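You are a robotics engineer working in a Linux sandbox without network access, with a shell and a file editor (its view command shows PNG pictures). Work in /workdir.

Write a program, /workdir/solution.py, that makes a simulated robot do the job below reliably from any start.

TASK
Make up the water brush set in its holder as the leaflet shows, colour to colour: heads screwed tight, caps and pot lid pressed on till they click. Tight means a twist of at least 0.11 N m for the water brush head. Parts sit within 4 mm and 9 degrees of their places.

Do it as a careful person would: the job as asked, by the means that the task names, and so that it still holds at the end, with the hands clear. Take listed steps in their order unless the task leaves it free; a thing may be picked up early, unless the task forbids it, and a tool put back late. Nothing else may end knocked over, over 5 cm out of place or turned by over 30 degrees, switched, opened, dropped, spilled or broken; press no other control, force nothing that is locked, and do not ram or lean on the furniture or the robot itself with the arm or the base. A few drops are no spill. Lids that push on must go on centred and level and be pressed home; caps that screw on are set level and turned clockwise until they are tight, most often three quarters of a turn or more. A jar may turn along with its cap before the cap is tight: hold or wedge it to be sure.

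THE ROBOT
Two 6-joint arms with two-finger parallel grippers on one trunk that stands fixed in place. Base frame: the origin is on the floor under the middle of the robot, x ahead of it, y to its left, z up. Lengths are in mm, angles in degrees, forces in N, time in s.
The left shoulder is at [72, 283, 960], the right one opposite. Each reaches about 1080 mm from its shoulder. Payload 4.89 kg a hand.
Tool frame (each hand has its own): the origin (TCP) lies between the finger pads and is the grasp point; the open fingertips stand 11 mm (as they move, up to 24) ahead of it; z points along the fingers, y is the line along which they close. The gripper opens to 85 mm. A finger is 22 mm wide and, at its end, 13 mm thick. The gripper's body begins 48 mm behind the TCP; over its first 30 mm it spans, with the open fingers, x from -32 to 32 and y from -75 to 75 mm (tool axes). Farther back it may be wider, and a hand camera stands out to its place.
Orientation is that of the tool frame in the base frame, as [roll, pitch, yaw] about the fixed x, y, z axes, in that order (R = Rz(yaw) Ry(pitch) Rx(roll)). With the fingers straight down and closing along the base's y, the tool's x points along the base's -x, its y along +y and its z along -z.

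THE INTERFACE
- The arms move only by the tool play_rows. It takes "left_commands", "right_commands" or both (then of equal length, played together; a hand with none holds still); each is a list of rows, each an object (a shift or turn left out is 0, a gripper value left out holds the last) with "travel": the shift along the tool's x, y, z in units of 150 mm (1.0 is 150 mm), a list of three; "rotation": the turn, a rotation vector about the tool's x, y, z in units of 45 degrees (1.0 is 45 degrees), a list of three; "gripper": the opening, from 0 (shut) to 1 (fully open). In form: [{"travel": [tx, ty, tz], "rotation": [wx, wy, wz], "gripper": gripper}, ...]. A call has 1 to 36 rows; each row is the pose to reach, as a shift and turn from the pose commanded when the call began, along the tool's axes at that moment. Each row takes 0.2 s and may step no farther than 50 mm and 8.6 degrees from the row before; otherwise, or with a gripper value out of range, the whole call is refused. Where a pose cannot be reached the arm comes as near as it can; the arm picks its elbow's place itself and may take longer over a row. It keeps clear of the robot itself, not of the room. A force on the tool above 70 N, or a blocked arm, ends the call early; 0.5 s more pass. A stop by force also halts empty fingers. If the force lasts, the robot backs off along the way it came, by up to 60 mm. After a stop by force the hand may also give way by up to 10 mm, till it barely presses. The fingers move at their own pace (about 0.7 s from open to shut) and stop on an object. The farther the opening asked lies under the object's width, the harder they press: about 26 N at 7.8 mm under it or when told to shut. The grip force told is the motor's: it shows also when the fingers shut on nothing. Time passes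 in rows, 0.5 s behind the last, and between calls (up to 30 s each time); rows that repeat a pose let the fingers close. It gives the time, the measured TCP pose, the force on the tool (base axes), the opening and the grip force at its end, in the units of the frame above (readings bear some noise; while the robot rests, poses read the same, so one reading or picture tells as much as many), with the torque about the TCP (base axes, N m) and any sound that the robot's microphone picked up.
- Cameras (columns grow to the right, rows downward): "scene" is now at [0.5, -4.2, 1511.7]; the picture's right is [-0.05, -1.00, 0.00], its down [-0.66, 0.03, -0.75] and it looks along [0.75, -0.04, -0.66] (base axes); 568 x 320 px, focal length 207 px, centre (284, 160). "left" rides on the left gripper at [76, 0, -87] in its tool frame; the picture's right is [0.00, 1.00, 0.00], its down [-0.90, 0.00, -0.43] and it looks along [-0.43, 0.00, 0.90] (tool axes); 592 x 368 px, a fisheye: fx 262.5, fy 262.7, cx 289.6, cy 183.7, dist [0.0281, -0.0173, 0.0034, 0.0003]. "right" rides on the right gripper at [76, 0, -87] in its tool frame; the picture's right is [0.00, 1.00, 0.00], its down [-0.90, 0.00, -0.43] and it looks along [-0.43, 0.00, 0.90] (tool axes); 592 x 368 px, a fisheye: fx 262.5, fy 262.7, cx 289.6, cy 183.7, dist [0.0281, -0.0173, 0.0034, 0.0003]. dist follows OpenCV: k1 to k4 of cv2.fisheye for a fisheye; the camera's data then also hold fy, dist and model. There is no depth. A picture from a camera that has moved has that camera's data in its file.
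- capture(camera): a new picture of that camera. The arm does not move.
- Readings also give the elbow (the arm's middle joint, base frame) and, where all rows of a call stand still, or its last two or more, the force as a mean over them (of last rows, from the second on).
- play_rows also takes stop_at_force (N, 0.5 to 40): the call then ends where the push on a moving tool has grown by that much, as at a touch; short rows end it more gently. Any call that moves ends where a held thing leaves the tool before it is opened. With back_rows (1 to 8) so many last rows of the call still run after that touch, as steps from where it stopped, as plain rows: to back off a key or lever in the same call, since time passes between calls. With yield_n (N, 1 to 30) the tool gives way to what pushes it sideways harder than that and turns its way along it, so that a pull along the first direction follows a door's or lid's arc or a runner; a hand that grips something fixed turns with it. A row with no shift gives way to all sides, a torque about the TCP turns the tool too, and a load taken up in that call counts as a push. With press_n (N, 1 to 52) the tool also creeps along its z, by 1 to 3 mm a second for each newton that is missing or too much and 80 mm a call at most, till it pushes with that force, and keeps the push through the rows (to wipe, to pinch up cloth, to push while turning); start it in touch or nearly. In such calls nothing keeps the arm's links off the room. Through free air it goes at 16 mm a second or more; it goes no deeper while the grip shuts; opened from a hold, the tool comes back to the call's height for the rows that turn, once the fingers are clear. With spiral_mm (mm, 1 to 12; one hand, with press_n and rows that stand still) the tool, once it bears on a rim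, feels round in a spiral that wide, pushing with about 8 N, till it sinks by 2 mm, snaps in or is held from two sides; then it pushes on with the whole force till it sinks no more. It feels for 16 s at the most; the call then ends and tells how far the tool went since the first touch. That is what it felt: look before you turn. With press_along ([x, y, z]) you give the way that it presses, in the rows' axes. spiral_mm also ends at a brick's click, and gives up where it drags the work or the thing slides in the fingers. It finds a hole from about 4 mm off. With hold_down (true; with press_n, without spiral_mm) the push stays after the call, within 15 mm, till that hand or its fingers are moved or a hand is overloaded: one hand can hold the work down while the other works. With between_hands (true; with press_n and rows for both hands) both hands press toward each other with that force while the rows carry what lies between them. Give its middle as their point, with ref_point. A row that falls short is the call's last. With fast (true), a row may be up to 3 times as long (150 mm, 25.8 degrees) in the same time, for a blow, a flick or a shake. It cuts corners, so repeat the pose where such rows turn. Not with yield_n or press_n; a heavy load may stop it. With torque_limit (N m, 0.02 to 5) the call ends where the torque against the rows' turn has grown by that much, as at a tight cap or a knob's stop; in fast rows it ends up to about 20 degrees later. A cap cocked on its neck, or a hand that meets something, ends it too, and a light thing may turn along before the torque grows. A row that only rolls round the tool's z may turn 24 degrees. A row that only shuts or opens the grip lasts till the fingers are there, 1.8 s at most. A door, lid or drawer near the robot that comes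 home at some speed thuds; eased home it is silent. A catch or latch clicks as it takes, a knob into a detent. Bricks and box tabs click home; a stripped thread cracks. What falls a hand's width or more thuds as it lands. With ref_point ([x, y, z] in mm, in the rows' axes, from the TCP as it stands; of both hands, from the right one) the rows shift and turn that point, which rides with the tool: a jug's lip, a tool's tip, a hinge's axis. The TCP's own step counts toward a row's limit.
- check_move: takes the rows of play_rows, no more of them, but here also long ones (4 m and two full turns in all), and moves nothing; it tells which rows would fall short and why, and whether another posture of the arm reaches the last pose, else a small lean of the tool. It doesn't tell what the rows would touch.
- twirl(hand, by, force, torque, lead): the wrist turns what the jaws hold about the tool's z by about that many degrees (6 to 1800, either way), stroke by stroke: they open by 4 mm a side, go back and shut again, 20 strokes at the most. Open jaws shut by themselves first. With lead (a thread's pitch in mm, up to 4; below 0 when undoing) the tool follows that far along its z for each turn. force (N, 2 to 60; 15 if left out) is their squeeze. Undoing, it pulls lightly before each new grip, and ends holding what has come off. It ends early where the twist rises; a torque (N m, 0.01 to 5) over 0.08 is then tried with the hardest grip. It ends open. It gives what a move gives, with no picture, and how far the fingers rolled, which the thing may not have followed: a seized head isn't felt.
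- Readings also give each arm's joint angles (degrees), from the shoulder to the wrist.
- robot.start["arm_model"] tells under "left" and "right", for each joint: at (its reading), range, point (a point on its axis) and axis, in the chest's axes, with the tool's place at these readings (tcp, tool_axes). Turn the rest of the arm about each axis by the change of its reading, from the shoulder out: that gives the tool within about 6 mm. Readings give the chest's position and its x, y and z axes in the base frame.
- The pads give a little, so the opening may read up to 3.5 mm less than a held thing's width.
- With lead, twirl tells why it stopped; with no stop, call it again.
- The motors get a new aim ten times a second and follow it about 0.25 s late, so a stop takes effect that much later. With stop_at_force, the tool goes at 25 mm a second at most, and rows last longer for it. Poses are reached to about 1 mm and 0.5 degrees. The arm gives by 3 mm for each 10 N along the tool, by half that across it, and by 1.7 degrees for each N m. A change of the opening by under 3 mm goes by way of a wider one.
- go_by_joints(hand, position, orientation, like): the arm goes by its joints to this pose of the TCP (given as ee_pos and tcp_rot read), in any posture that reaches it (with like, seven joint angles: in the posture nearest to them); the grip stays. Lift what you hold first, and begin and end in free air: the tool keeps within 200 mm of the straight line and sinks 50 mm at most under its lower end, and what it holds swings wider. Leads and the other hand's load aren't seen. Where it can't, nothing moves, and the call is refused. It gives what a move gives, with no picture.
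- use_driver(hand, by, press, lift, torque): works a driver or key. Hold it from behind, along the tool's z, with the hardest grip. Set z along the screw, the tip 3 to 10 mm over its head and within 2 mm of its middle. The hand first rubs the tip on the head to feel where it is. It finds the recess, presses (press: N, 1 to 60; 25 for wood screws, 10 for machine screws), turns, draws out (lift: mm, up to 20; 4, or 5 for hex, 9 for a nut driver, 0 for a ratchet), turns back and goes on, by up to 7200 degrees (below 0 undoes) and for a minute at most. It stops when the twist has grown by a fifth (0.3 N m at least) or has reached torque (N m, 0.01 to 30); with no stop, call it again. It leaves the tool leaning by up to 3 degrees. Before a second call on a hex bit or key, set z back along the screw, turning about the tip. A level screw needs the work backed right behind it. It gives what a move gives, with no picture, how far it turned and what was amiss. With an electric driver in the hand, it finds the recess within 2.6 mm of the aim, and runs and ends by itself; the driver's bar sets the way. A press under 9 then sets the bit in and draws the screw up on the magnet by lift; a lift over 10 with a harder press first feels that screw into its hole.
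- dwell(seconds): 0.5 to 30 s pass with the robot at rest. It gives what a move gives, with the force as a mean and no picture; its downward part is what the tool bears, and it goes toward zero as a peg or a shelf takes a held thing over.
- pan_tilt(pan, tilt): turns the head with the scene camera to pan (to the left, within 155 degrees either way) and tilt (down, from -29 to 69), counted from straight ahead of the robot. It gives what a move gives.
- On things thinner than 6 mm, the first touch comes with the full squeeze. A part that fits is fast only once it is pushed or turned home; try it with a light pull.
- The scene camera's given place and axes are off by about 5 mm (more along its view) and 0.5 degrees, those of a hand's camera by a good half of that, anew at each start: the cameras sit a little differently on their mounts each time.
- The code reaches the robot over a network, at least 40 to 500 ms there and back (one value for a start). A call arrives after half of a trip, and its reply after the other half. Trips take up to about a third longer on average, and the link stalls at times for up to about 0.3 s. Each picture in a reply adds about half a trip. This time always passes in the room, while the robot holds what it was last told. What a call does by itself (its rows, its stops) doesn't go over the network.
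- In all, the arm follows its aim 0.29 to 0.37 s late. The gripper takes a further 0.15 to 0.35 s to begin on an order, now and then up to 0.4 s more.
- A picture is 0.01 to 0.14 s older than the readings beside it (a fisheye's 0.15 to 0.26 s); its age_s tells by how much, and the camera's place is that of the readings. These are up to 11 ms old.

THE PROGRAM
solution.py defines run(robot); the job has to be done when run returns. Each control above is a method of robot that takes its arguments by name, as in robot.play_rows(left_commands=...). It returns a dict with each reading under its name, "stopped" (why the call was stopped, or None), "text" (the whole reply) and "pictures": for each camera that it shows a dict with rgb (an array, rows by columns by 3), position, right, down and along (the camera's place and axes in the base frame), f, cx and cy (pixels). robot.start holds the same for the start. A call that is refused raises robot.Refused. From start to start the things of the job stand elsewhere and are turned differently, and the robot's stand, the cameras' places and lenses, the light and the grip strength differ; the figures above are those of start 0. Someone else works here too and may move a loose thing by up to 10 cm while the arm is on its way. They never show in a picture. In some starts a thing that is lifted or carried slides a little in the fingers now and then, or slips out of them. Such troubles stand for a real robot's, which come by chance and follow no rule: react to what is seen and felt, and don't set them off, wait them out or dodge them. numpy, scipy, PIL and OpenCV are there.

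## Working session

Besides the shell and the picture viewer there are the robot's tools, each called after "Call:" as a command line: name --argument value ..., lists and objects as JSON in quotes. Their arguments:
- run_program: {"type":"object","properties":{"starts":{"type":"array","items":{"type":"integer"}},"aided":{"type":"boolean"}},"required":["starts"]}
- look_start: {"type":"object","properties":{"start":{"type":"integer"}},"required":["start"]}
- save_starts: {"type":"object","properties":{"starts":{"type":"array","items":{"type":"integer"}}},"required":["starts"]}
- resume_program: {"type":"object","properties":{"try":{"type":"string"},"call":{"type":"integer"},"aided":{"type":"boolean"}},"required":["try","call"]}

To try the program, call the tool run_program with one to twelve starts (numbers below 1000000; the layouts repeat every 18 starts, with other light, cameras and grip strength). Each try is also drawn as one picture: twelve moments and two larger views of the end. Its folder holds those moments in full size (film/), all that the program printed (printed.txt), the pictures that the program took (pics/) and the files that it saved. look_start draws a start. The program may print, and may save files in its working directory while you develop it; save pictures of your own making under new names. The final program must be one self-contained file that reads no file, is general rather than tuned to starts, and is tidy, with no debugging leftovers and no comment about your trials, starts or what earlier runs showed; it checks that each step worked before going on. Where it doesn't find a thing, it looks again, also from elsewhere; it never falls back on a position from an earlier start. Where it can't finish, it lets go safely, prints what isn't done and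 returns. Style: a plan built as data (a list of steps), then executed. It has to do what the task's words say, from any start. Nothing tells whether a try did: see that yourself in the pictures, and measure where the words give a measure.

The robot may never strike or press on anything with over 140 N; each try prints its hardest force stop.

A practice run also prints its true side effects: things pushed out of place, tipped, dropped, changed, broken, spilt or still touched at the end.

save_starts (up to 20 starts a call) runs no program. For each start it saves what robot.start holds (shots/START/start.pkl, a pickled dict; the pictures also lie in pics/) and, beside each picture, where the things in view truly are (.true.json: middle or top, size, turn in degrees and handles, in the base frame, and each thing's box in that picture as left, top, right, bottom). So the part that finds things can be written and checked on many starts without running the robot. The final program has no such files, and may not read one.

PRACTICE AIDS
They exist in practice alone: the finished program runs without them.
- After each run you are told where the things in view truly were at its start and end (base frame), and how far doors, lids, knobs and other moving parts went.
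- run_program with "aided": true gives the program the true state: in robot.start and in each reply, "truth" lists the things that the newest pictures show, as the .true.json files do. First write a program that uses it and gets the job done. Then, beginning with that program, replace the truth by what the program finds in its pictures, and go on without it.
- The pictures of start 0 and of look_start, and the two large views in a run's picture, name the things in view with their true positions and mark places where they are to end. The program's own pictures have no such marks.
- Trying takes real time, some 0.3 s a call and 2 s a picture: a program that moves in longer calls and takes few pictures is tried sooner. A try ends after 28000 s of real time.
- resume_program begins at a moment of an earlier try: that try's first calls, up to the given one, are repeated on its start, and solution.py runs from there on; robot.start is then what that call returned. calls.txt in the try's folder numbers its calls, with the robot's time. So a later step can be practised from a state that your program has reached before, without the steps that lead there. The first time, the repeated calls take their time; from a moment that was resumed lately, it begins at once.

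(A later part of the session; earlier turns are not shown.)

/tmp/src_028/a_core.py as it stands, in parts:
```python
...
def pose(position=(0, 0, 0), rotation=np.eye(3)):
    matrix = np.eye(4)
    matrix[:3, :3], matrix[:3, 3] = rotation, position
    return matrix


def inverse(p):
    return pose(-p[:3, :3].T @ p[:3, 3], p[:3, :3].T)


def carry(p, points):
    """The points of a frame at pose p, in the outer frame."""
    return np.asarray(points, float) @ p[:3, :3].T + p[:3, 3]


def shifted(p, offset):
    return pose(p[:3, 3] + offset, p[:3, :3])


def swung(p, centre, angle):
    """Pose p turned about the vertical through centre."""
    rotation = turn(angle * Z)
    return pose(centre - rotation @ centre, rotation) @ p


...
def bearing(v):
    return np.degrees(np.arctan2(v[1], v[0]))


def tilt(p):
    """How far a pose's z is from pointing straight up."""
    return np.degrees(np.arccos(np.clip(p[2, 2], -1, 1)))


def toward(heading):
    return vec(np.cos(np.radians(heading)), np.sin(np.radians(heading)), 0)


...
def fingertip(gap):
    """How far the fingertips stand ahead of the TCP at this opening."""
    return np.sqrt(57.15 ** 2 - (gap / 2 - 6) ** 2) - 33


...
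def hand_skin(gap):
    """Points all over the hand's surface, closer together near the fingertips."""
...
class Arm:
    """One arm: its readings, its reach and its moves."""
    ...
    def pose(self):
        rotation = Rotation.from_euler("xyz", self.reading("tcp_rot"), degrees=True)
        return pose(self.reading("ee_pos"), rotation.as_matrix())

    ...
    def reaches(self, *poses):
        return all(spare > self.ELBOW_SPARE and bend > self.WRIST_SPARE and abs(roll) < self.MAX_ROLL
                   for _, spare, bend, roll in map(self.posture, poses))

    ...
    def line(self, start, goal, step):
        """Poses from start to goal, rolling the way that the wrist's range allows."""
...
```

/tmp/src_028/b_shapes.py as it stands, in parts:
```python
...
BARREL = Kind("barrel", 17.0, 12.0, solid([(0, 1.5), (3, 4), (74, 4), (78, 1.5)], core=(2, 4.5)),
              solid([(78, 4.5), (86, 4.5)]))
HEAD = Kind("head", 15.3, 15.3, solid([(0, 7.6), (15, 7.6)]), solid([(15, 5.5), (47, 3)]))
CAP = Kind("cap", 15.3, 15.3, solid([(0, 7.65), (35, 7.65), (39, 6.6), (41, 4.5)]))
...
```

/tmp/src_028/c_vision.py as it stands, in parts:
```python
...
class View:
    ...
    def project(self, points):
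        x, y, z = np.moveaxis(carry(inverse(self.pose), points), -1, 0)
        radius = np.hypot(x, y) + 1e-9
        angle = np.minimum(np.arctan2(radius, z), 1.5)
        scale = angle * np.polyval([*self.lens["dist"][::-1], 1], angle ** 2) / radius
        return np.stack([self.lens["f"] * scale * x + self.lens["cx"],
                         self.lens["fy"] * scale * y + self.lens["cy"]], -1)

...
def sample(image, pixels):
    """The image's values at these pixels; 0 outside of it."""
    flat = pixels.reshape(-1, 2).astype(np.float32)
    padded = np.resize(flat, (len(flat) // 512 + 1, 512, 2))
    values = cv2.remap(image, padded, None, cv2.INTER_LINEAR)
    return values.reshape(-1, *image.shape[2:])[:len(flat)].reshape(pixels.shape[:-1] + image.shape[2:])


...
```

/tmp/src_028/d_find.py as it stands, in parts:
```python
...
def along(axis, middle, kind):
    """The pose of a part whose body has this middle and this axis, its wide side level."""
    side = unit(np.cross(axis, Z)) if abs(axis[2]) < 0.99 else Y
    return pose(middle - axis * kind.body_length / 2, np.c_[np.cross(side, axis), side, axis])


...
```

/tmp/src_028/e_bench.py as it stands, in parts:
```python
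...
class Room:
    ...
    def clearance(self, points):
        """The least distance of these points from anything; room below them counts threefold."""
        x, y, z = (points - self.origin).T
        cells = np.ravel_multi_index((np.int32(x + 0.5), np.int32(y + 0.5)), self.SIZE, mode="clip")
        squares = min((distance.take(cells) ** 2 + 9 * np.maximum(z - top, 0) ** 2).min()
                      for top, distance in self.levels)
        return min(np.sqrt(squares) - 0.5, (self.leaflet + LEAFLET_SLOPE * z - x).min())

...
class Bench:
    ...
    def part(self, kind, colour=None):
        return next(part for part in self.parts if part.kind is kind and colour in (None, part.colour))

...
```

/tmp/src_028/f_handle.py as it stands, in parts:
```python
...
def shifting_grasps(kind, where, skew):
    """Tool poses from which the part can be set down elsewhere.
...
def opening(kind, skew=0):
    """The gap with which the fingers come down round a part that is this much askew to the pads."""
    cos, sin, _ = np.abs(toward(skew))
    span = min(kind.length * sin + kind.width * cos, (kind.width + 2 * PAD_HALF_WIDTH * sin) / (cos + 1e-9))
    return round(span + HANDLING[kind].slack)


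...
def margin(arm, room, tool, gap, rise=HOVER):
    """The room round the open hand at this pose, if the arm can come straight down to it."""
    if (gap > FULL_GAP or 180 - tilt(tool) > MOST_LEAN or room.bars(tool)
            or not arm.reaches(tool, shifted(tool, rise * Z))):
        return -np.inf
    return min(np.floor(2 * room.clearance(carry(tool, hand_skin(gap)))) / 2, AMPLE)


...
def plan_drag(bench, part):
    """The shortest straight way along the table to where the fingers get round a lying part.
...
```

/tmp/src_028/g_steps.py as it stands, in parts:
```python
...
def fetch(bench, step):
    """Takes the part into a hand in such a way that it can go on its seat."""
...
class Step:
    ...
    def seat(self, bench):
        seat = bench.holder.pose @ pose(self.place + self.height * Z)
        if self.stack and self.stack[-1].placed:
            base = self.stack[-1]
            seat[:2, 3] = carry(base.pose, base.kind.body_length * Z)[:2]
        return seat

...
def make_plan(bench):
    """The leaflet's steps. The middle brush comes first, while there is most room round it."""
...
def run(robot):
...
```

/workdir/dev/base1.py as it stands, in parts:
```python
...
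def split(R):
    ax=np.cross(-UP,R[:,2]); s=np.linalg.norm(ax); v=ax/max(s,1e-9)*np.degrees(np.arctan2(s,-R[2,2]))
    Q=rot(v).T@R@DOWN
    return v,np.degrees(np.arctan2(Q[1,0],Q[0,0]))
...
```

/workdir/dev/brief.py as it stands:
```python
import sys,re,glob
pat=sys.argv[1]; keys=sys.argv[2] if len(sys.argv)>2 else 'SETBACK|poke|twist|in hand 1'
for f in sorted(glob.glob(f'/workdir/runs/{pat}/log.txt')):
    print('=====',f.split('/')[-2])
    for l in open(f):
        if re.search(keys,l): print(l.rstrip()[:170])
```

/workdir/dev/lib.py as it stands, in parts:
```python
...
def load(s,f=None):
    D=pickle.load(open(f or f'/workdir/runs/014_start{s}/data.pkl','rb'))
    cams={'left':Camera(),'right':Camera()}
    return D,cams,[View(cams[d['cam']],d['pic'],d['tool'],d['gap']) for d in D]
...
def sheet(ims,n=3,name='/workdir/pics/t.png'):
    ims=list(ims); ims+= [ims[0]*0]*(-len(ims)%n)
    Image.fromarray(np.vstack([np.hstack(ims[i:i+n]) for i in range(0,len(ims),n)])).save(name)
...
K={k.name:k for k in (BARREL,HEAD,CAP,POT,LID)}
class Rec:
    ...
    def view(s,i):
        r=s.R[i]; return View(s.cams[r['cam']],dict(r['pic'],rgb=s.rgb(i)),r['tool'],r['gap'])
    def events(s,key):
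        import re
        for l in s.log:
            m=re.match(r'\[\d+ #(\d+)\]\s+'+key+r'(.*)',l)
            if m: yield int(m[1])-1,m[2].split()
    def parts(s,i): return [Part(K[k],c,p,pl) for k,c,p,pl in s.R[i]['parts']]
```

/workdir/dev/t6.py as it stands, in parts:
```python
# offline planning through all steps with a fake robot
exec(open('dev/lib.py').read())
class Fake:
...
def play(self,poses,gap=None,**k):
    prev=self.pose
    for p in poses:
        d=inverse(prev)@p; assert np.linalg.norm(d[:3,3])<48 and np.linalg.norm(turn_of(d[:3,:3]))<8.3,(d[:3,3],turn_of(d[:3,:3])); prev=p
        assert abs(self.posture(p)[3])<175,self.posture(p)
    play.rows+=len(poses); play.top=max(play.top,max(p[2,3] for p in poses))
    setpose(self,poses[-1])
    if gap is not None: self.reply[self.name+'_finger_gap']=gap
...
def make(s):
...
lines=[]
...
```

```bash
cd /workdir && python dev/brief.py '029_start24' '.' | sed -n '/^\[19[0-9][0-9]/,/^\[2190/p' | head -60; python dev/brief.py '029_start31' '.' | sed -n '/^\[14[0-9][0-9]/,/^\[1569/p' | head -40;  python dev/brief.py '029_start22' 'SETBACK|DROPP|shift|drag' | head -20
```

```text
[1901 #110]       torques [12.2 13.2  8.2  9.1  9.1  5.2] force [0.51, 0.22, -0.16] moment [-0.03, 0.02, 0.05]
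[1901 #110]    twist 0.095 at 79 turned 1131 []
[1909 #110]       torques [ 9.1  7.1  8.1  9.1 11.1 10.2] force [0.5, -0.01, 0.03] moment [-0.01, 0.02, 0.1]
[1909 #110]    twist 0.091 at 77 turned 1133 []
[1916 #110]       torques [10.1  9.1  8.2  8.2  8.2  6.2] force [0.37, -0.02, 0.02] moment [0.01, 0.0, 0.06]
[1916 #110]    twist 0.083 at 74 turned 1136 []
[1924 #110]       torques [ 9.1  5.1 10.   5.1  7.1  6. ] force [0.0, -0.07, 0.31] moment [0.0, 0.01, 0.06]
[1924 #110]    twist 0.071 at 72 turned 1138 []
[1932 #110]       torques [10.2  9.3 13.2 10.3  7.4 12.4] force [1.11, 0.16, 0.02] moment [-0.01, -0.01, 0.12]
[1932 #110]    twist 0.105 at 69 turned 1141 []
[1939 #110]       torques [13.5 15.4 10.4 11.5 13.6 16.5] force [1.28, 0.11, -0.03] moment [0.01, -0.08, 0.16]
[1939 #110]    twist 0.135 at 67 turned 1143 []
[1947 #110]       torques [15.5 15.6 15.5 13.5 13.6 13.4] force [1.33, 1.27, 0.31] moment [0.03, -0.01, 0.13]
[1947 #110]    twist 0.145 at 66 turned 1144 []
[1954 #110]       torques [17.4 15.4 14.4 13.3 16.3 14.3] force [0.61, -0.44, -0.33] moment [-0.1, -0.01, 0.14]
[1954 #110]    twist 0.152 at 64 turned 1146 []
[1958 #111]    on_seat red head 0 [-0.2 -0.1 -0.1] [ 0.1 -0. ] 0.37
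[1958 #111]    on_seat red head 4 [-0.2 -0.3  1.1] [ 0.1 -0. ] 0.34
[1958 #111]    on_seat red head 8 [-0.2 -0.4  2.4] [ 0.1 -0. ] 0.32
[1958 #111] let go red head <off [0.6 0.4 4.3] tilt 0/0 z [826.0, 871.0]> <off [-0.2  0.4  0.7] tilt 0/0 z [826.0, 871.0]> seat <off [-0.1  0.5  0.8] tilt 0/0 z [826.0, 8
[1958 #111] DONE red head
[1958 #111] fetch green cap 9.0 right 0
[1964 #112] hover green cap right match 0.93 moved [-0.3 -0.2 -0. ] before <off [0.5 0.4 0.3] tilt 0/0 z [740.0, 781.0]> after <off [0.2 0.2 0.3] tilt 0/0 z [740.0, 781.0
[1972 #112] gripped green cap right 15.2 31.8
[1978 #112] above seat, margin 9.0 heading 0 lean 24.8
[1978 #113] in hand 1 <off [ 0.3  0.1 -0.9] tilt 0/4 z [887.0, 930.0]> slide 0.88 match 0.9 foot [-0.9  0.  -0. ]
[1990 #113]    poke [0. 0.] foot [-0.4  0.5  1.5] []
[1992 #113]    press [-0.3  0.5  1.1] [-1.0, 0.1, 3.5] []
[1993 #113]    press [-0.2  0.7  0.7] [0.7, 0.3, 3.8] []
[1994 #113]    press [0.  0.3 0.4] [0.4, 0.0, 7.1] []
[1995 #113]    press [ 0.6  0.5 -0.3] [0.9, 0.3, 7.5] ['snap']
[1996 #113]    press [ 1.1  0.6 -0.4] [0.5, -0.4, 9.1] ['snap']
[2000 #114]    on_seat green cap 0 [-0.1  0.4  0.1] [ 0.1 -0.1] 0.78
[2000 #114]    on_seat green cap 4 [-0.2  0.4  0.2] [ 0.  -0.1] 0.79
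[2000 #114]    on_seat green cap 8 [-0.3  0.4  0.4] [ 0.  -0.1] 0.79
[2000 #114] let go green cap <off [-0.7  0.5  1.3] tilt 0/0 z [843.0, 884.0]> <off [-0.5  0.3  0. ] tilt 0/0 z [843.0, 884.0]> seat <off [-0.3 -0.  -0.2] tilt 0/0 z [843.
[2000 #114] DONE green cap
[2000 #114] fetch blue cap 9.0 left -40
[2009 #115] hover blue cap left match 0.94 moved [0.5 0.1 0. ] before <off [-0.8  0.3  0.3] tilt 0/0 z [740.0, 781.0]> after <off [-0.3  0.4  0.3] tilt 0/0 z [740.0, 781.
[2017 #115] gripped blue cap left 15.4 31.6
[2022 #115] DROPPING blue cap row 6 of 11 foot [883.2  34.7 884.2] tilt 0
[2024 #115] SETBACK dropped on purpose
[2090 #126]    on_seat blue head 0 [ 0.5  0.8 -1.2] [ 0.1 -0.1] 0.45
[2090 #126]    on_seat blue head 4 [ 0.5  0.7 -0.3] [ 0.1 -0. ] 0.46
[2090 #126]    on_seat blue head 8 [0.5 0.7 0.3] [ 0.1 -0. ] 0.47
[2090 #126]    on_seat red head 0 [-0.1 -0.1 -1.1] [0.1 0.1] 0.45
[2090 #126]    on_seat red head 4 [-0.1 -0.1 -0.9] [0.  0.1] 0.45
[2090 #126]    on_seat red head 8 [-0.1 -0.1 -0.3] [0.1 0. ] 0.44
[2090 #126]    on_seat green cap 0 [-0.1  0.6  0.1] [-0.1 -0.1] 0.8
[2090 #126]    on_seat green cap 4 [-0.1  0.6  0.1] [-0.  -0.1] 0.8
[2090 #126]    on_seat green cap 8 [-0.1  0.6  0.2] [-0.1 -0.1] 0.79
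[2090 #126]    on_seat blue cap 0 [-0.2 -0.  -4.5] [ 0.1 -0. ] 0.0
[2090 #126]    on_seat blue cap 4 [-0.4  0.1 -1.8] [ 0.1 -0.1] 0.0
[2090 #126]    on_seat blue cap 8 [-0.8  0.4  2.3] [ 0.3 -0.2] 0.0
[2090 #126] found blue cap [827.5 105.4 747.4] 0.91 <off [-0.5  0.4 -0.6] tilt 90/89 z [737.0, 759.0]>
[2090 #126] found red cap [779.   97.9 760.3] 0.89 <off [ 0.  -0.1  0.3] tilt 0/0 z [740.0, 781.0]>
[2090 #126] found yellow lid [ 807.9 -207.9  745.3] 0.82 <off [-0.1  0.1 -0.7] tilt 0/0 z [740.0, 751.0]>
[2090 #126] found white pot [ 696.8 -183.   760.8] 0.9 <off [-0.2  0.  -0.2] tilt 0/0 z [740.0, 782.0]>
[2090 #126] review blue head [0.5 0.7 0.3] True True
[2090 #126] review red head [-0.1 -0.1 -1.1] True True
[1417 #73]    on_seat green head 0 [-0.1  0.5 -1. ] [0.1 0.1] 0.49
[1417 #73]    on_seat green head 4 [-0.1  0.5 -0.7] [0.1 0.1] 0.49
[1417 #73]    on_seat green head 8 [-0.1  0.5  1.6] [0.1 0.1] 0.45
[1417 #73]    on_seat blue head 0 [-0.1 -0.3 -2.2] [ 0.1 -0.1] 0.42
[1417 #73]    on_seat blue head 4 [-0.  -0.3  0.2] [0.1 0. ] 0.47
[1417 #73]    on_seat blue head 8 [-0.  -0.3  0.4] [0.1 0. ] 0.46
[1417 #73]    on_seat red head 0 [ 0.2  0.3 -1. ] [0.1 0. ] 0.46
[1417 #73]    on_seat red head 4 [ 0.2  0.3 -0.8] [0.1 0. ] 0.46
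[1417 #73]    on_seat red head 8 [ 0.2  0.3 -0.6] [0.1 0.1] 0.46
[1417 #73]    on_seat green cap 0 [ 0.1  0.2 -4.6] [-0. -0.] 0.0
[1417 #73]    on_seat green cap 4 [ 0.1  0.1 -1.9] [-0. -0.] 0.0
[1417 #73]    on_seat green cap 8 [0.4 0.5 6.5] [-0.1 -0.2] 0.0
[1417 #73] found blue cap [836.2 -31.5 747.5] 0.81 <off [ 0.2 -0.5 -0.5] tilt 90/90 z [737.0, 759.0]>
[1417 #73] found green cap [ 873.1 -210.5  760.3] 0.79 <off [-0.9  0.5  0.3] tilt 0/0 z [740.0, 781.0]>
[1417 #73] found red cap [ 794.5 -189.2  747.5] 0.73 <off [ 0.5 -0.2 -0.5] tilt 90/89 z [737.0, 759.0]>
[1417 #73] found yellow lid [ 771.8 -239.5  745.3] 0.75 <off [-0.2 -0.5 -0.7] tilt 0/0 z [740.0, 751.0]>
[1417 #73] found white pot [ 694.1 -245.   760.8] 0.91 <off [ 0.1 -0.  -0.2] tilt 0/0 z [740.0, 782.0]>
[1417 #73] review green head [-0.1  0.5 -0.7] True True
[1417 #73] review blue head [-0.  -0.3  0.2] True True
[1417 #73] review red head [ 0.2  0.3 -1. ] True True
[1417 #73] review green cap [ -17.7 -190.3 -102.5] False False
[1417 #73] fetch green cap 9.0 right 10
[1439 #74] hover green cap right match 0.88 moved [ 0.4 -0.3  0. ] before <off [-0.9  0.5  0.3] tilt 0/0 z [740.0, 781.0]> after <off [-0.4  0.2  0.3] tilt 0/0 z [740.0, 
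[1445 #74] gripped green cap right 15.4 32.5
[1452 #74] above seat, margin 9.0 heading 0 lean 25.0
[1452 #75] in hand 1 <off [-0.4  0.2  0.2] tilt 0/0 z [888.0, 929.0]> slide 0.29 match 0.95 foot [ 0.5 -0.1 -0.1]
[1465 #75]    poke [0. 0.] foot [-0.5  0.3  1. ] []
[1466 #75]    press [-0.3  0.3  0.8] [-0.2, -0.2, 3.1] []
[1468 #75]    press [-0.1  0.5  0.8] [0.5, -0.1, 5.3] []
[1469 #75]    press [0.1 0.7 0.6] [0.3, -0.4, 6.1] []
[1471 #75]    press [0.5 0.1 0.3] [-0.8, -0.8, 9.3] []
[1472 #75]    press [ 0.6  0.5 -0.4] [-0.7, 0.4, 10.8] ['snap']
[1473 #75]    press [ 0.4  0.6 -0.3] [-1.5, -0.2, 11.9] ['snap']
[1478 #76]    on_seat green cap 0 [-0.1  0.5  0.5] [ 0.1 -0.1] 0.81
[1478 #76]    on_seat green cap 4 [-0.2  0.5  0.6] [ 0.1 -0.1] 0.81
[1478 #76]    on_seat green cap 8 [-0.3  0.5  0.7] [ 0.1 -0. ] 0.81
[1478 #76] let go green cap <off [-0.7  0.1  0.8] tilt 0/0 z [843.0, 884.0]> <off [-0.3  0.2  0.5] tilt 0/0 z [843.0, 884.0]> seat <off [-0.1 -0.2 -0.2] tilt 0/0 z [843.0
[1478 #76] DONE green cap
[1478 #76] fetch blue cap -0.5 right 61
[1478 #76] shift blue cap right skew -40 margin 3.5 9.0 from [836.2 -31.5 747.5] to [809.2  -9.1 747.5] -60
===== 029_start22
[64 #12] shift green barrel left skew 0 margin 9.0 9.0 from [831.   85.3 745.9] to [826.   91.4 745.9] -75
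[133 #14] DROPPING green barrel row 16 of 26 foot [868.3 -14.9 803.8] tilt 29
[135 #14] SETBACK dropped on purpose
[261 #28] shift blue barrel left skew 0 margin 5.0 9.0 from [848.8 184.5 745.9] to [856.  151.5 745.9] 15
[309 #30] DROPPING blue barrel row 6 of 28 foot [894.1 152.1 843.9] tilt 80
[311 #30] SETBACK dropped on purpose
[378 #41] shift blue barrel left skew 0 margin 7.0 9.0 from [831.  175.7 745.9] to [841.  151.5 745.9] 15
[466 #45] shift red barrel left skew 0 margin 9.0 9.0 from [738.8 176.8 745.9] to [736.  151.4 745.9] -45
[772 #54] DROPPING blue head row 4 of 11 foot [836.   37.4 835. ] tilt 1
[773 #54] SETBACK dropped on purpose
[1388 #77] DROPPING blue cap row 7 of 13 foot [878.   -3.5 895.5] tilt 0
[1390 #77] SETBACK dropped on purpose
[1575 #95] DROPPING white pot row 6 of 11 foot [ 877.9 -135.4  801.4] tilt 0
[1576 #95] SETBACK dropped on purpose
[1794 #128] SETBACK the white pot is nowhere to be seen
[2024 #161] SETBACK the white pot is nowhere to be seen
[2250 #194] SETBACK the white pot is nowhere to be seen
[2487 #227] SETBACK the white pot is nowhere to be seen
[2710 #260] SETBACK the white pot is nowhere to be seen
```

```bash
cd /workdir && cat > dev/t19.py <<'E'
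# margins of the grasp families for a recorded state
__name__='x'
exec(open('dev/t6.py').read())
Arm.feel=lambda s,goal,force,step: s.play(s.line(s.pose,goal,step))
def state(run,i):
    r=Rec(run); b=make(int(run.split('start')[1])%18); b.holder=r.holder
    for p,q in zip(b.parts,r.parts(i+1)): p.pose,p.placed=q.pose,q.placed
    b.survey=lambda:None
    b.plan=make_plan(b); step=next(st for st in b.plan if not st.part.placed)
    return b,step
if len(sys.argv)>2:
  b,step=state(sys.argv[1],int(sys.argv[2])); part=step.part; kind=part.kind
  print(part, b.holder.pose[:3,3], bearing(b.holder.pose[:,0]), carry(inverse(b.holder.pose),part.middle), bearing(part.pose[:,2]))
  room=b.room(part)
  for arm in b.arms.values():
    for skew in (0,20,-20,40,-40,90):
        gs=shifting_grasps(kind,part.pose,skew)
        print(arm.name,skew,max(margin(arm,room,g,opening(kind,skew)) for g in gs),sum(arm.reaches(g,shifted(g,60*Z)) for g in gs),len(gs), max(room.clearance(carry(g,hand_skin(opening(kind,skew)))) for g in gs))
  print(plan_drag(b,part))
E
python dev/t19.py 029_start24 139; python dev/t19.py 029_start31 89; grep -h "shift .* skew" -A6 runs/*/log.txt | grep -E "shift .* skew (20|-20|40|-40|90)" -A3 | cut -c1-170 | head -120
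```

```text
blue cap [890.57 -20.02 775.79] 0.04075378969896027 [ 34.19 102.9  -28.35] 89.04014613553761
right 0 -35.5 2 140 -29.35911095885581
right 20 -inf 0 140 -17.86270339806856
right -20 -16.0 26 140 -15.653299893532676
right 40 -inf 0 140 -0.7044456222798772
right -40 -0.5 28 140 -0.5
right 90 -0.5 4 20 -0.5
left 0 -31.0 42 140 -29.35911095885581
left 20 -18.0 42 140 -17.86270339806856
left -20 -inf 0 140 -15.653299893532676
left 40 -1.0 42 140 -0.7044456222798772
left -40 -0.5 40 140 -0.5
left 90 -0.5 5 20 -0.5
None
blue cap [890.66 -20.26 775.84] -0.0928197048164578 [-48.   -12.02 -28.35] -96.49506563257216
right 0 -0.5 104 140 -0.5
right 20 -0.5 120 140 -0.5
right -20 -0.5 98 140 -0.5
right 40 -0.5 126 140 -0.5
right -40 -0.5 98 140 -0.5
right 90 -0.5 14 20 -0.5
left 0 -0.5 92 140 -0.5
left 20 -0.5 90 140 -0.5
left -20 -0.5 98 140 -0.5
left 40 -0.5 88 140 -0.5
left -40 -0.5 92 140 -0.5
left 90 -0.5 14 20 -0.5
None
[231 #25] shift white pot right skew 90 margin 8.5 9.0 from [ 828.7 -155.7  766.4] to [ 810.1 -166.7  761.3] -180
[244 #26] hover white pot right match 0.38 moved [-2.3 -0.9 -0. ] before <off [ 4.7 -4.7  5.4] tilt 19/0 z [740.0, 782.0]> after <off [ 1.6 -6.   5.4] tilt 19/0 z [740.0,
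[244 #26] SETBACK the white pot is no longer where it was 
[300 #37]    on_seat white pot 0 [-0.4  0.5 -0.8] [0.5 0. ] 0.11
--
[396 #38] shift white pot right skew 90 margin 8.5 9.0 from [ 926.8 -204.7  762.2] to [ 927.1 -229.4  762.2] 45
[411 #39] hover white pot right match 0.89 moved [-0.7 -0.2  0. ] before <off [0.8 0.3 0.2] tilt 90/91 z [731.0, 793.0]> after <off [0.1 0.2 0.2] tilt 90/91 z [731.0, 793
[422 #39] gripped white pot right 42.2 37.4
[434 #39] put down white pot height 0.52
--
[793 #76] shift yellow lid right skew 90 margin 8.5 9.0 from [ 840.1 -107.   764.9] to [ 839.  -121.7  764.9] 60
[804 #77] hover yellow lid right match 0.08 moved [0.6 1.4 0. ] before  after 
[804 #77] SETBACK the yellow lid is no longer where it was 
[870 #88]    on_seat white pot 0 [-0.6  0.1  0.7] [ 0.2 -0.3] 0.93
--
[372 #30] shift blue barrel left skew 20 margin 8.0 9.0 from [829.7  31.5 746.2] to [713.9  37.8 746.2] 15
[385 #31] hover blue barrel left match 0.72 moved [-0.2  0.  -0. ] before <off [ 0.1 -0.4  0.2] tilt 90/90 z [740.0, 752.0]> after <off [ 0.1 -0.4  0.2] tilt 90/90 z [740
[396 #31] gripped blue barrel left 18.9 36.8
[409 #31] put down blue barrel height 0.22
--
[1429 #83] shift red head right skew 90 margin 6.5 9.0 from [ 835.3 -102.7  747.8] to [713.8  22.8 747.8] -120
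[1457 #84] hover red head right match 0.96 moved [-0.2 -0.1  0. ] before <off [-0.2  1.2  0.8] tilt 90/92 z [736.0, 758.0]> after <off [-0.3  1.2  0.8] tilt 90/92 z [736.
[1469 #84] gripped red head right 44.8 36.1
[1480 #84] put down red head height -0.28
--
[985 #65] shift blue head right skew 90 margin 0.5 9.0 from [790.5 -40.3 747.9] to [749.8  -4.3 747.9] -60
[1024 #66] hover blue head right match 0.96 moved [ 0.2  0.3 -0. ] before <off [-0.3  0.4  0.9] tilt 90/92 z [738.0, 757.0]> after <off [-0.3  0.7  0.9] tilt 90/92 z [738
[1032 #66] gripped blue head right 47.3 40.3
[1043 #66] put down blue head height -0.05
--
[703 #70] shift red barrel left skew -20 margin 6.0 9.0 from [713.3  64.9 748.4] to [728.  124.5 745.9] -105
[730 #71] hover red barrel left match 0.67 moved [ 0.1  0.1 -0. ] before <off [ 0.3 -0.3  0.4] tilt 90/90 z [740.0, 757.0]> after <off [0.4 0.1 0.4] tilt 90/90 z [740.0, 
[736 #71] gripped red barrel left 12.5 37.1
[749 #71] put down red barrel height 2.28
--
[490 #46] shift red barrel left skew 40 margin 1.5 9.0 from [914.3 152.  745.8] to [714.5 148.3 745.8] -120
[527 #47] hover red barrel left match 0.94 moved [-0.2 -0.6  0. ] before <off [-0.5  0.  -0.2] tilt 90/90 z [740.0, 752.0]> after <off [-0.4 -0.5 -0.2] tilt 90/90 z [740.
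[535 #47] gripped red barrel left 0.0 25.5
[535 #47] SETBACK the red barrel is not in the fingers 
--
[702 #69] shift red barrel left skew 40 margin 9.0 9.0 from [892.6 158.1 745.8] to [714.6  28.3 745.8] 45
[738 #70] hover red barrel left match 0.92 moved [-0.1 -0.5 -0. ] before <off [-0.4  0.1 -0.2] tilt 90/90 z [740.0, 752.0]> after <off [-0.6 -0.4 -0.2] tilt 90/90 z [740.
[745 #70] gripped red barrel left 0.2 24.5
[745 #70] SETBACK the red barrel is not in the fingers 
--
[305 #29] shift blue barrel left skew 20 margin 5.5 9.0 from [832.6  59.6 745.8] to [814.  108.4 745.8] 60
[341 #30] hover blue barrel left match 0.82 moved [-0.   0.3 -0. ] before <off [-0.4 -0.3 -0.2] tilt 90/90 z [740.0, 752.0]> after <off [-0.6 -0.  -0.2] tilt 90/90 z [740
[348 #30] gripped blue barrel left 16.7 43.6
[360 #30] put down blue barrel height 0.21
--
[1478 #76] shift blue cap right skew -40 margin 3.5 9.0 from [836.2 -31.5 747.5] to [809.2  -9.1 747.5] -60
[1496 #77] hover blue cap right match 0.94 moved [ 0.1 -0.2 -0. ] before <off [ 0.2 -0.5 -0.5] tilt 90/90 z [737.0, 759.0]> after <off [ 0.2 -0.7 -0.5] tilt 90/90 z [737.
[1503 #77] gripped blue cap right 0.2 26.6
[1503 #77] SETBACK the blue cap is not in the fingers 
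--
[1667 #98] shift green cap right skew -40 margin 5.5 9.0 from [827.2 -17.5 747.5] to [792.  -12.4 747.5] 90
[1701 #99] hover green cap right match 0.89 moved [0.1 0.1 0. ] before <off [ 0.2  0.5 -0.5] tilt 90/89 z [737.0, 759.0]> after <off [ 0.5  0.5 -0.5] tilt 90/89 z [737.0,
[1708 #99] gripped green cap right 17.5 39.0
[1718 #99] put down green cap height 17.4
```

```bash
cd /workdir && ls shots; python - <<'E'
import json,glob,numpy as np
np.set_printoptions(precision=1,suppress=True,linewidth=200)
names=set()
for s in range(18):
    fs=glob.glob(f'shots/{s}/pics/*.true.json')
    T=[]
    for f in fs:
        d=json.load(open(f)); T+=d if isinstance(d,list) else d.get('things',[])
    names|={t['name'] for t in T}
    h=[t for t in T if 'holder' in t['name']]
    if s==0: print(h[:1],[t for t in T if 'leaf' in t['name']][:2])
    l=[t for t in T if 'leaf' in t['name'] or 'card' in t['name'] or 'easel' in t['name']]
    seen=set()
    if h:
      print(s,h[0]['name'],h[0]['centre'],h[0].get('yaw'),[ (t['name'],np.subtract(t['centre'],h[0]['centre']),t.get('size'),t.get('yaw')) for t in l if not (tuple(t['centre']) in seen or seen.add(tuple(t['centre'])))])
print(names)
E
```

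```text
0
1
10
11
12
13
14
15
16
17
2
3
4
5
6
7
8
9
[] []
{'water pot', 'water pot lid', 'thin brush', 'notched board', 'peg board', 'water brush head', 'water brush cap', 'water brush barrel', 'brass knob', 'thick brush'}
```

```bash
cd /workdir && ls runs | tr '\n' ' '; cat > dev/t20.py <<'E'
exec(open('dev/lib.py').read())
ims=[]
for run in sys.argv[1:]:
    r=Rec(run); H=r.holder.pose
    i=next(j for j,_ in r.events('found'))
    xs,ys=np.arange(120,-60,-1.0),np.arange(260,-260,-1.0)
    P=carry(H,np.stack([*np.meshgrid(xs,ys,indexing='ij'),np.full((len(xs),len(ys)),-36.)],-1))
    L=np.uint8(sample(r.view(i-2).rgb,r.view(i-2).project(P))); R=np.uint8(sample(r.view(i-9).rgb,r.view(i-9).project(P))); L2=np.uint8(sample(r.view(i-4).rgb,r.view(i-4).project(P)))
    im=np.ascontiguousarray(np.hstack([L2[:,:260],R[:,260:]]))
    for x in (38,): im[120-x,::4]=(255,0,255)
    for y in range(-250,251,50): im[:6,260-y]=(255,0,0)
    cv2.putText(im,run+' %.0f %.0f'%tuple(H[:2,3]),(5,175),0,.45,(0,0,255))
    ims.append(im)
sheet(ims,3)
E
python dev/t20.py 029_start22 029_start24 029_start25 029_start28 029_start31 029_start32 029_start33 029_start35 027_start1 027_start3 027_start8 026_start5 025_start9 025_start16
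```

```text
003_start0 004_start0 005_start0 006_start0 007_start0 008_start0 009_start0 010_start0 011_start0 012_start0 013_start0 014_start1 014_start12 014_start13 014_start14 014_start15 014_start2 014_start3 014_start4 014_start5 014_start6 014_start8 014_start9 015_start0 015_start9 016_start1 016_start10 016_start11 016_start12 016_start13 016_start16 016_start17 016_start2 016_start3 016_start4 016_start5 016_start7 017_start1 017_start12 017_start14 017_start15 017_start18 017_start2 017_start21 017_start22 017_start27 017_start5 017_start6 017_start8 018_start22 019_start36 019_start37 019_start38 019_start39 019_start40 019_start41 019_start42 019_start43 019_start44 019_start45 019_start46 019_start48 020_start0 020_start1 020_start10 020_start15 020_start3 020_start7 021_start47 021_start49 021_start50 021_start51 021_start52 021_start53 021_start54 021_start55 021_start56 021_start57 021_start58 021_start66 022_start1 022_start12 022_start3 022_start7 023_start0 023_start11 023_start12 023_start16 023_start2 023_start3 023_start5 023_start9 024_start12 025_start0 025_start11 025_start12 025_start16 025_start5 025_start9 026_start1 026_start3 026_start5 026_start8 027_start1 027_start3 027_start8 028_start59 028_start60 028_start61 028_start62 028_start63 028_start64 028_start65 028_start72 028_start73 028_start74 028_start75 028_start84 029_start22 029_start24 029_start25 029_start28 029_start31 029_start32 029_start33 029_start35 
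```

View /workdir/pics/t.png

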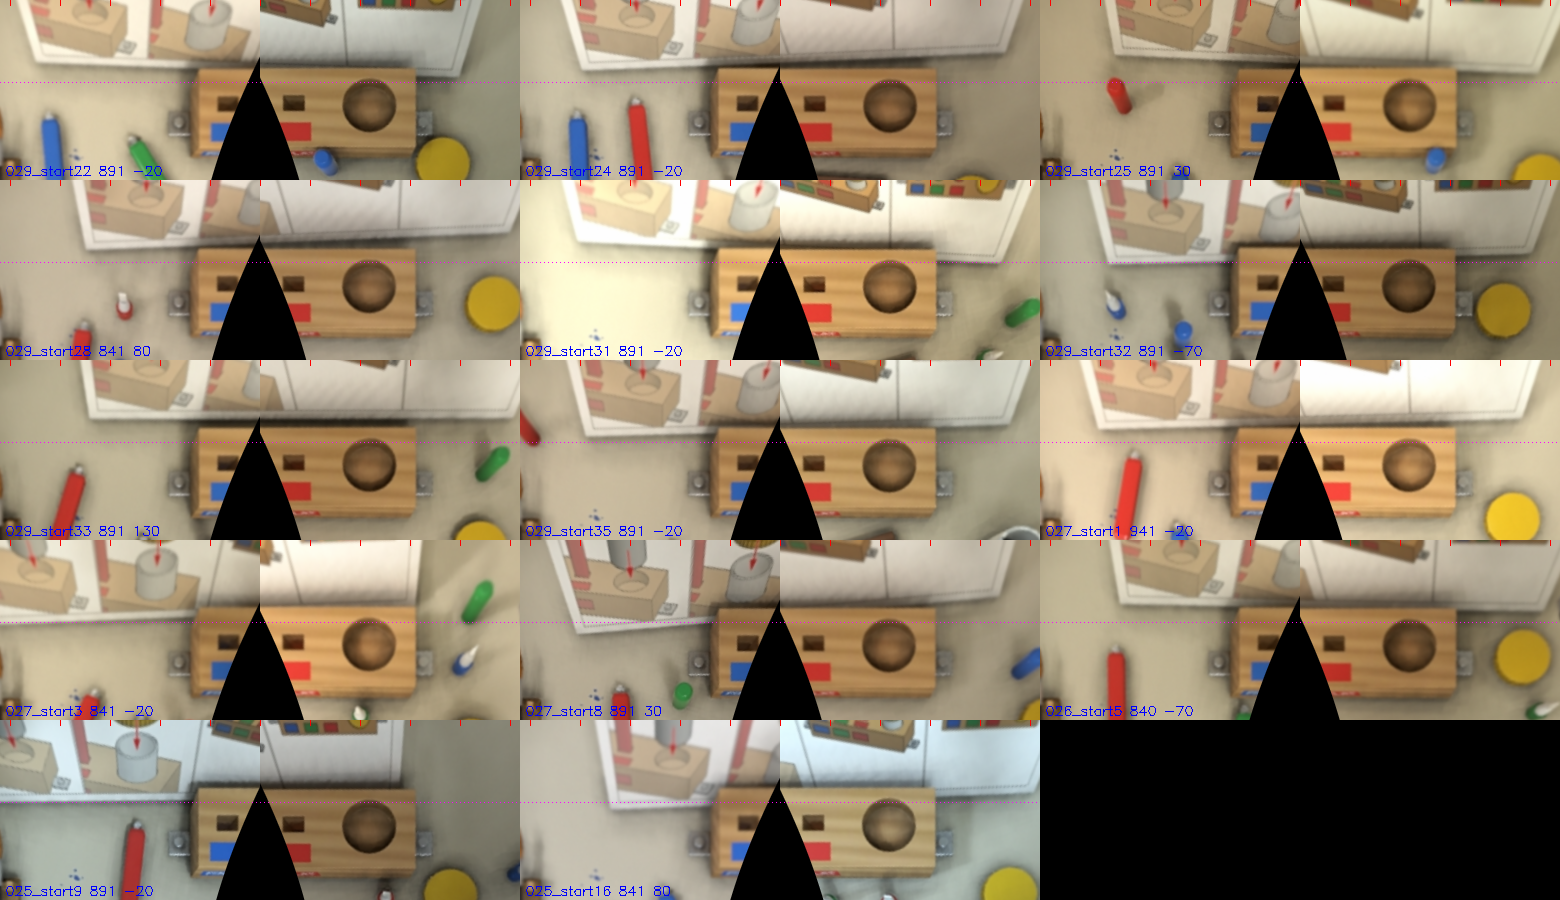

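```bash
cd /workdir && cat > dev/t21.py <<'E'
# parts that have rolled up against something: can fetch plan its way?   t21.py seed N [kinds]
import re
__name__='x'
exec(open('dev/t6.py').read())
Arm.feel=lambda s,goal,force,step: s.play(s.line(s.pose,goal,step))
def sample_state(rng,kind,n):
    while True:
        s=rng.choice(S); b=make(s); b.survey=lambda:None
        for st in b.plan[:n]: st.part.pose=st.seat(b); st.part.placed=True
        step=b.plan[n]; room=b.room(step.part); room.leaflet=rng.uniform(40,58)+450
        x,y=rng.uniform(-130,20),rng.uniform(-200,130)
        h=rng.uniform(0,360)
        where=along(toward(h),carry(b.holder.pose,(x,y,-36+kind.depth/2)),kind)
        clear=lambda w: room.clearance(carry(w,kind.skin))
        if clear(where)<1: continue
        way=toward(h+90)
        for _ in range(100):
            if clear(shifted(where,way))<0.3: break
            where=shifted(where,way)
        else: continue
        for _ in range(40):  # swing round the touching end
            opts=[shifted(swung(where,carry(where,kind.body_length/2*Z),a),0.6*toward(bearing(where[:,2])+a+90)) for a in (0,2,-2,4,-4)]
            opts=[o for o in opts if clear(o)>=0.3]
            if not opts or rng.random()<0.04: break
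            where=opts[0]
        step.part.pose=where
        return s,b,step
if len(sys.argv)>2:
  N=int(sys.argv[2])
  for kind,n in [(k,n) for k,n in ((BARREL,2),(HEAD,4),(CAP,7)) if len(sys.argv)<4 or k.name in sys.argv[3:]]:
    rng=np.random.default_rng(int(sys.argv[1])); fails=0
    for _ in range(N):
        s,b,step=sample_state(rng,kind,n); t=time.time()
        loc=carry(inverse(b.holder.pose),step.part.middle)[:2].round(); ang=round(bearing(step.part.pose[:,2]))
        lines.clear(); play.rows=play.top=0; res=''
        for _ in range(3):
            try: fetch(b,step); res+='+'.join(re.search(r'skew (\S+) margin (\S+)',l).expand(r'\1/\2')+('' if str(step.part) in l else 'n') for l in lines if l.startswith('shift')) or 'direct'; break
            except Setback as e:
                d=[l for l in lines if l.startswith('drag ')]
                if not d: res+='FAIL '+str(e)[:20]; fails+=1; break
                res+=d[0][:70]+' | '; sh=[float(v) for v in re.search(r'\[(.*?)\]',d[0])[1].split()]
                step.part.pose=shifted(step.part.pose,np.array(sh)); lines.clear()
        print(kind.name,f's{s} hx{b.holder.pose[0,3]:.0f}',loc,ang,res,f'{time.time()-t:.0f}s',flush=True)
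    print(kind.name,'fails',fails,'of',N)
E
(timeout 550 python dev/t21.py 1 40 cap > /tmp/c.txt 2>&1 &) ; timeout 550 python dev/t21.py 2 40 head > /tmp/h.txt 2>&1; sleep 5; cat /tmp/c.txt /tmp/h.txt
```

```text
cap s1 hx941 [-113. -221.] 101 0/9.0 10s
cap s8 hx890 [-89.  39.] 171 0/9.0 10s
cap s14 hx891 [ -54. -225.] -126 direct 0s
cap s15 hx891 [-93.  28.] 152 0/4.5n+90/9.0 14s
cap s5 hx841 [ 40. 133.] -89 90/9.0 8s
cap s12 hx841 [-127.   38.] 106 direct 1s
cap s14 hx891 [-168.   24.] -167 0/6.5n 10s
cap s6 hx891 [-58.  39.] -134 drag blue cap [-15.32  12.86   0.  ] left -20 0 touch at -3.0 | direct 9s
cap s6 hx891 [-54.  41.] -112 drag blue cap [-30.64  25.71   0.  ] left -30 0 touch at -3.0 | direct 11s
cap s3 hx841 [ -46. -153.] -90 0/4.5 9s
cap s15 hx891 [-135. -168.] 122 0/9.0n 9s
cap s1 hx941 [ -72. -191.] -103 0/8.5n+0/9.0 13s
cap s12 hx841 [-47.  85.] -89 0/9.0 12s
cap s2 hx891 [-159. -156.] 136 0/3.5 8s
cap s8 hx890 [ -25. -170.] -60 -40/6.0 12s
cap s1 hx941 [-48. -63.] -90 drag blue cap [-42.26 -90.63   0.  ] right -10 0 touch at -3.0 | 0/9.0 20s
cap s9 hx891 [ -97. -117.] 81 0/9.0 6s
cap s15 hx891 [-136. -167.] 92 0/9.0n 10s
cap s3 hx841 [-86.  26.] 127 0/9.0n+0/3.5 16s
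cap s14 hx891 [-108.   29.] -174 90/4.5 11s
cap s5 hx841 [-110.   25.] -180 90/6.0 9s
cap s1 hx941 [-55.  34.] -117 -40/2.5 13s
cap s4 hx891 [-111.   26.] -180 90/6.5 11s
cap s5 hx841 [ -48. -138.] -78 90/9.0 11s
cap s13 hx891 [-96.  -8.] -169 0/9.0 11s
cap s9 hx891 [-52. 222.] -10 90/0.5 17s
cap s12 hx841 [-120.   12.] 105 -40/9.0 16s
cap s14 hx891 [-136. -199.] 84 0/9.0n+0/9.0 17s
cap s3 hx841 [ -22. -175.] -55 -20/1.0 14s
cap s9 hx891 [ -48. -129.] -82 0/9.0n+90/4.5 23s
cap s14 hx891 [-141. -114.] 5 0/4.5 9s
cap s2 hx891 [-55.  36.] -117 0/9.0n+-40/2.5 24s
cap s9 hx891 [-19. 108.] -111 40/9.0 8s
cap s8 hx890 [-39.  83.] -130 90/5.5 8s
cap s9 hx891 [ -59. -145.] -130 0/9.0n+0/9.0 12s
cap s9 hx891 [-106.   24.] 173 20/8.5 6s
cap s5 hx841 [  3. 103.] -179 drag blue cap [ 6.95 39.39  0.  ] left 20 0 touch at -3.0 | direct 8s
cap s8 hx890 [-133. -185.] 103 0/5.5 7s
cap s8 hx890 [-24.  96.] -114 40/9.0 8s
cap s9 hx891 [-47. -54.] -88 FAIL there was no way to  20s
cap fails 1 of 40
head s4 hx891 [-149. -189.] 99 0/9.0n+0/9.0 20s
head s4 hx891 [-80.   4.] 106 90/7.5 12s
head s8 hx890 [-47.  75.] -141 0/9.0n+90/6.5 14s
head s14 hx891 [-107. -140.] 63 0/9.0 6s
head s4 hx891 [ -77. -192.] -64 0/9.0n+0/9.0 11s
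head s3 hx841 [-90.  85.] -133 0/8.0n+0/9.0 11s
head s1 hx941 [-52.  70.] -75 0/3.5 6s
head s3 hx841 [-77. -76.] 73 90/0.5 13s
head s8 hx890 [-50.  59.] -138 0/9.0n+-40/3.5 21s
head s13 hx891 [-145.  -21.] 124 0/4.5 13s
head s2 hx891 [-96.  72.] -26 0/5.0 11s
head s6 hx891 [-111.   84.] 78 0/9.0 9s
head s2 hx891 [-130. -116.] 5 0/9.0n+90/5.5 15s
head s15 hx891 [-30.  82.] -159 0/9.0n+-40/1.5 25s
head s8 hx890 [ -21. -180.] 8 40/8.5 13s
head s1 hx941 [ -56. -140.] -41 0/9.0n+0/9.0n+40/9.0 29s
head s13 hx891 [-139. -191.] 143 0/5.5 12s
head s13 hx891 [  -9. -215.] -163 0/6.5 8s
head s8 hx890 [-147.   39.] 146 0/9.0n+-40/7.5 25s
head s13 hx891 [-50.  37.] -123 FAIL there was no way to  85s
head s9 hx891 [-134.  112.] 67 0/9.0n 10s
head s14 hx891 [-114.   32.] 132 0/9.0n+-40/9.0 14s
head s8 hx890 [ -26. -166.] -110 0/9.0n+-20/7.5 13s
head s2 hx891 [-62.  71.] 44 0/9.0n+0/4.5 17s
head s12 hx841 [-60. -61.] -65 40/0.5 12s
head s15 hx891 [-86.  65.] -163 0/3.5n 6s
head s9 hx891 [ -59. -106.] 135 20/0.5 10s
head s4 hx891 [-177. -162.] 81 0/9.0n+0/4.0 11s
head s1 hx941 [ -48. -129.] -83 0/9.0n+90/5.5 11s
head s5 hx841 [-47. -45.] -82 drag blue head [-42.26 -90.63   0.  ] right 0 0 touch at -3.0 | 0/9.0 16s
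head s12 hx841 [-46. -26.] -180 0/7.5 7s
head s3 hx841 [ -66. -179.] 158 0/9.0n+0/9.0 9s
head s9 hx891 [-85.  15.] 132 90/9.0 7s
head s5 hx841 [ -48. -136.] -73 0/9.0n+90/8.5 11s
head s6 hx891 [ -97. -158.] -156 0/9.0n+0/9.0 14s
```

```bash
cd /workdir && cat > /tmp/q.py <<'E'
exec(open('dev/lib.py').read())
import re,os
for f in sorted(glob.glob('runs/0[12]*/log.txt')):
    L=open(f).read().splitlines()
    for n,l in enumerate(L):
        m=re.match(r'\[\d+ #(\d+)\] shift (\w+) (\w+) (\w+) skew (-?\d+) margin (\S+)',l)
        if m and m[3] in('cap','head','barrel'):
            run=f.split('/')[1]
            try: R=pickle.load(open(f'runs/{run}/records.pkl','rb')); rec=R[int(m[1])]
            except Exception as e: continue
            p=next(p for k,c,p,_ in rec['parts'] if k==m[3] and c==m[2])
            if p is None or tilt(p)<20: continue
            tool=shifted(rec['tool'],-60*Z); k=K[m[3]]
            tips=carry(inverse(p),carry(tool,[(s*11,0,fingertip(k.width)) for s in(-1,1)]))
            g=[x for x in L[n+1:n+5] if 'gripped' in x or 'SETBACK' in x or 'put down' in x]
            if m[5]!='0' or not 8<tips[:,2].mean()<k.body_length-8 or any('SETBACK' in x for x in g): print(run,m[3],'skew',m[5],'mg',m[6],'lean',round(180-tilt(tool)),'pad along',tips[:,2].round(),' | '.join(x.split('] ',1)[1][:44] for x in g))
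E
python /tmp/q.py
```

```text
019_start40 barrel skew 0 mg 3.0 lean 0 pad along [82. 60.] gripped blue barrel left 16.9 37.2 | put down blue barrel height -0.58
019_start45 barrel skew 0 mg 9.0 lean 0 pad along [26.  4.] gripped blue barrel left 17.3 37.5 | put down blue barrel height 8.77 | SETBACK the blue barrel came down on somethi
019_start48 head skew 0 mg 9.0 lean 0 pad along [18. -4.] gripped blue head left 15.4 38.4 | put down blue head height -0.33
021_start53 head skew 0 mg 7.5 lean 0 pad along [28.  6.] gripped green head right 15.6 27.2 | put down green head height 0.08
021_start56 barrel skew 0 mg 7.0 lean 45 pad along [79. 63.] gripped green barrel left 16.9 42.1 | put down green barrel height -0.39
021_start57 barrel skew 0 mg 9.0 lean 0 pad along [50. 28.] gripped red barrel left 0.2 20.6 | SETBACK the red barrel is not in the fingers
021_start66 head skew 0 mg 9.0 lean 0 pad along [18. -4.] gripped blue head left 15.6 26.7 | put down blue head height -0.39
023_start0 barrel skew 0 mg 9.0 lean 30 pad along [41. 23.] gripped blue barrel left 12.1 25.4 | put down blue barrel height 4.13 | SETBACK the blue barrel came down on somethi
023_start12 head skew 0 mg 9.0 lean 0 pad along [19. -3.] gripped blue head left 15.5 35.9 | put down blue head height 0.33
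023_start2 barrel skew 20 mg 8.0 lean 0 pad along [20. -1.] gripped blue barrel left 18.9 36.8 | put down blue barrel height 0.22
023_start2 head skew 90 mg 6.5 lean 0 pad along [25. 25.] gripped red head right 44.8 36.1 | put down red head height -0.28
023_start3 head skew 0 mg 5.5 lean 45 pad along [27. 12.] gripped blue head right 15.1 30.9 | put down blue head height -0.23
023_start5 head skew 90 mg 0.5 lean 0 pad along [27. 27.] gripped blue head right 47.3 40.3 | put down blue head height -0.05
023_start5 head skew 0 mg 9.0 lean 0 pad along [18. -4.] gripped red head left 15.0 39.4 | put down red head height -1.55
025_start0 barrel skew 0 mg 7.5 lean 0 pad along [90. 68.] gripped green barrel right 16.9 25.7 | put down green barrel height -0.35
025_start11 barrel skew 0 mg 6.5 lean 30 pad along [  4. -15.] gripped green barrel left 16.6 37.7 | put down green barrel height -0.14
025_start11 barrel skew -20 mg 6.0 lean 0 pad along [  5. -15.] gripped red barrel left 12.5 37.1 | put down red barrel height 2.28
025_start12 barrel skew 0 mg 9.0 lean 45 pad along [63. 78.] SETBACK the green barrel is no longer where 
025_start12 barrel skew 0 mg 9.0 lean 30 pad along [66. 85.] SETBACK the green barrel is no longer where 
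025_start12 barrel skew 0 mg 9.0 lean 30 pad along [64. 84.] gripped green barrel right 0.0 29.0 | SETBACK the green barrel is not in the finge
025_start16 barrel skew 0 mg 9.0 lean 30 pad along [  4. -16.] gripped green barrel left 16.7 28.9 | put down green barrel height -0.64
025_start5 barrel skew 0 mg 9.0 lean 15 pad along [51. 30.] gripped blue barrel left 0.0 29.7 | SETBACK the blue barrel is not in the finger
025_start5 barrel skew 0 mg 9.0 lean 0 pad along [ 10. -12.] gripped blue barrel left 16.8 40.6 | put down blue barrel height -0.72
025_start9 barrel skew 0 mg 7.5 lean 45 pad along [78. 63.] gripped blue barrel right 16.9 39.4 | put down blue barrel height 0.25
026_start5 barrel skew 0 mg 8.0 lean 0 pad along [  3. -19.] gripped blue barrel right 16.7 39.9 | put down blue barrel height -0.19
026_start8 barrel skew 0 mg 9.0 lean 15 pad along [67. 88.] gripped red barrel left 17.3 23.7 | put down red barrel height 0.66
027_start1 barrel skew 0 mg 6.5 lean 15 pad along [37. 58.] gripped blue barrel right 16.8 37.8 | put down blue barrel height 4.29 | SETBACK the blue barrel came down on somethi
027_start3 barrel skew 0 mg 3.5 lean 30 pad along [63. 82.] gripped blue barrel left 16.7 30.9 | put down blue barrel height 0.05
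029_start22 barrel skew 0 mg 5.0 lean 0 pad along [95. 73.] gripped blue barrel left 16.7 30.2 | put down blue barrel height -0.15
029_start24 barrel skew 0 mg 9.0 lean 0 pad along [95. 73.] gripped blue barrel left 16.8 32.3 | put down blue barrel height -0.3
029_start24 barrel skew 40 mg 1.5 lean 45 pad along [-0. 11.] gripped red barrel left 0.0 25.5 | SETBACK the red barrel is not in the fingers
029_start24 barrel skew 40 mg 9.0 lean 45 pad along [38. 49.] gripped red barrel left 0.2 24.5 | SETBACK the red barrel is not in the fingers
029_start24 head skew 0 mg 6.5 lean 45 pad along [16. -0.] gripped blue head left 14.5 32.0 | put down blue head height -0.6
029_start24 head skew 0 mg 9.0 lean 0 pad along [ 10. -12.] gripped blue head left 15.3 31.3 | put down blue head height -0.39
029_start25 barrel skew 20 mg 5.5 lean 0 pad along [  5. -16.] gripped blue barrel left 16.7 43.6 | put down blue barrel height 0.21
029_start31 barrel skew 0 mg 9.0 lean 15 pad along [14. -8.] gripped red barrel right 16.7 32.9 | put down red barrel height 0.18
029_start31 cap skew -40 mg 3.5 lean 0 pad along [38. 55.] gripped blue cap right 0.2 26.6 | SETBACK the blue cap is not in the fingers 
029_start32 barrel skew 0 mg 7.5 lean 0 pad along [-6. 16.] gripped blue barrel left 12.1 38.7 | put down blue barrel height 2.62
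029_start32 cap skew -40 mg 5.5 lean 15 pad along [ 9. -8.] gripped green cap right 17.5 39.0 | put down green cap height 17.4 | SETBACK the green cap came down on something
029_start35 head skew 0 mg 9.0 lean 45 pad along [15. 31.] gripped green head left 15.4 26.0 | put down green head height 0.22
```

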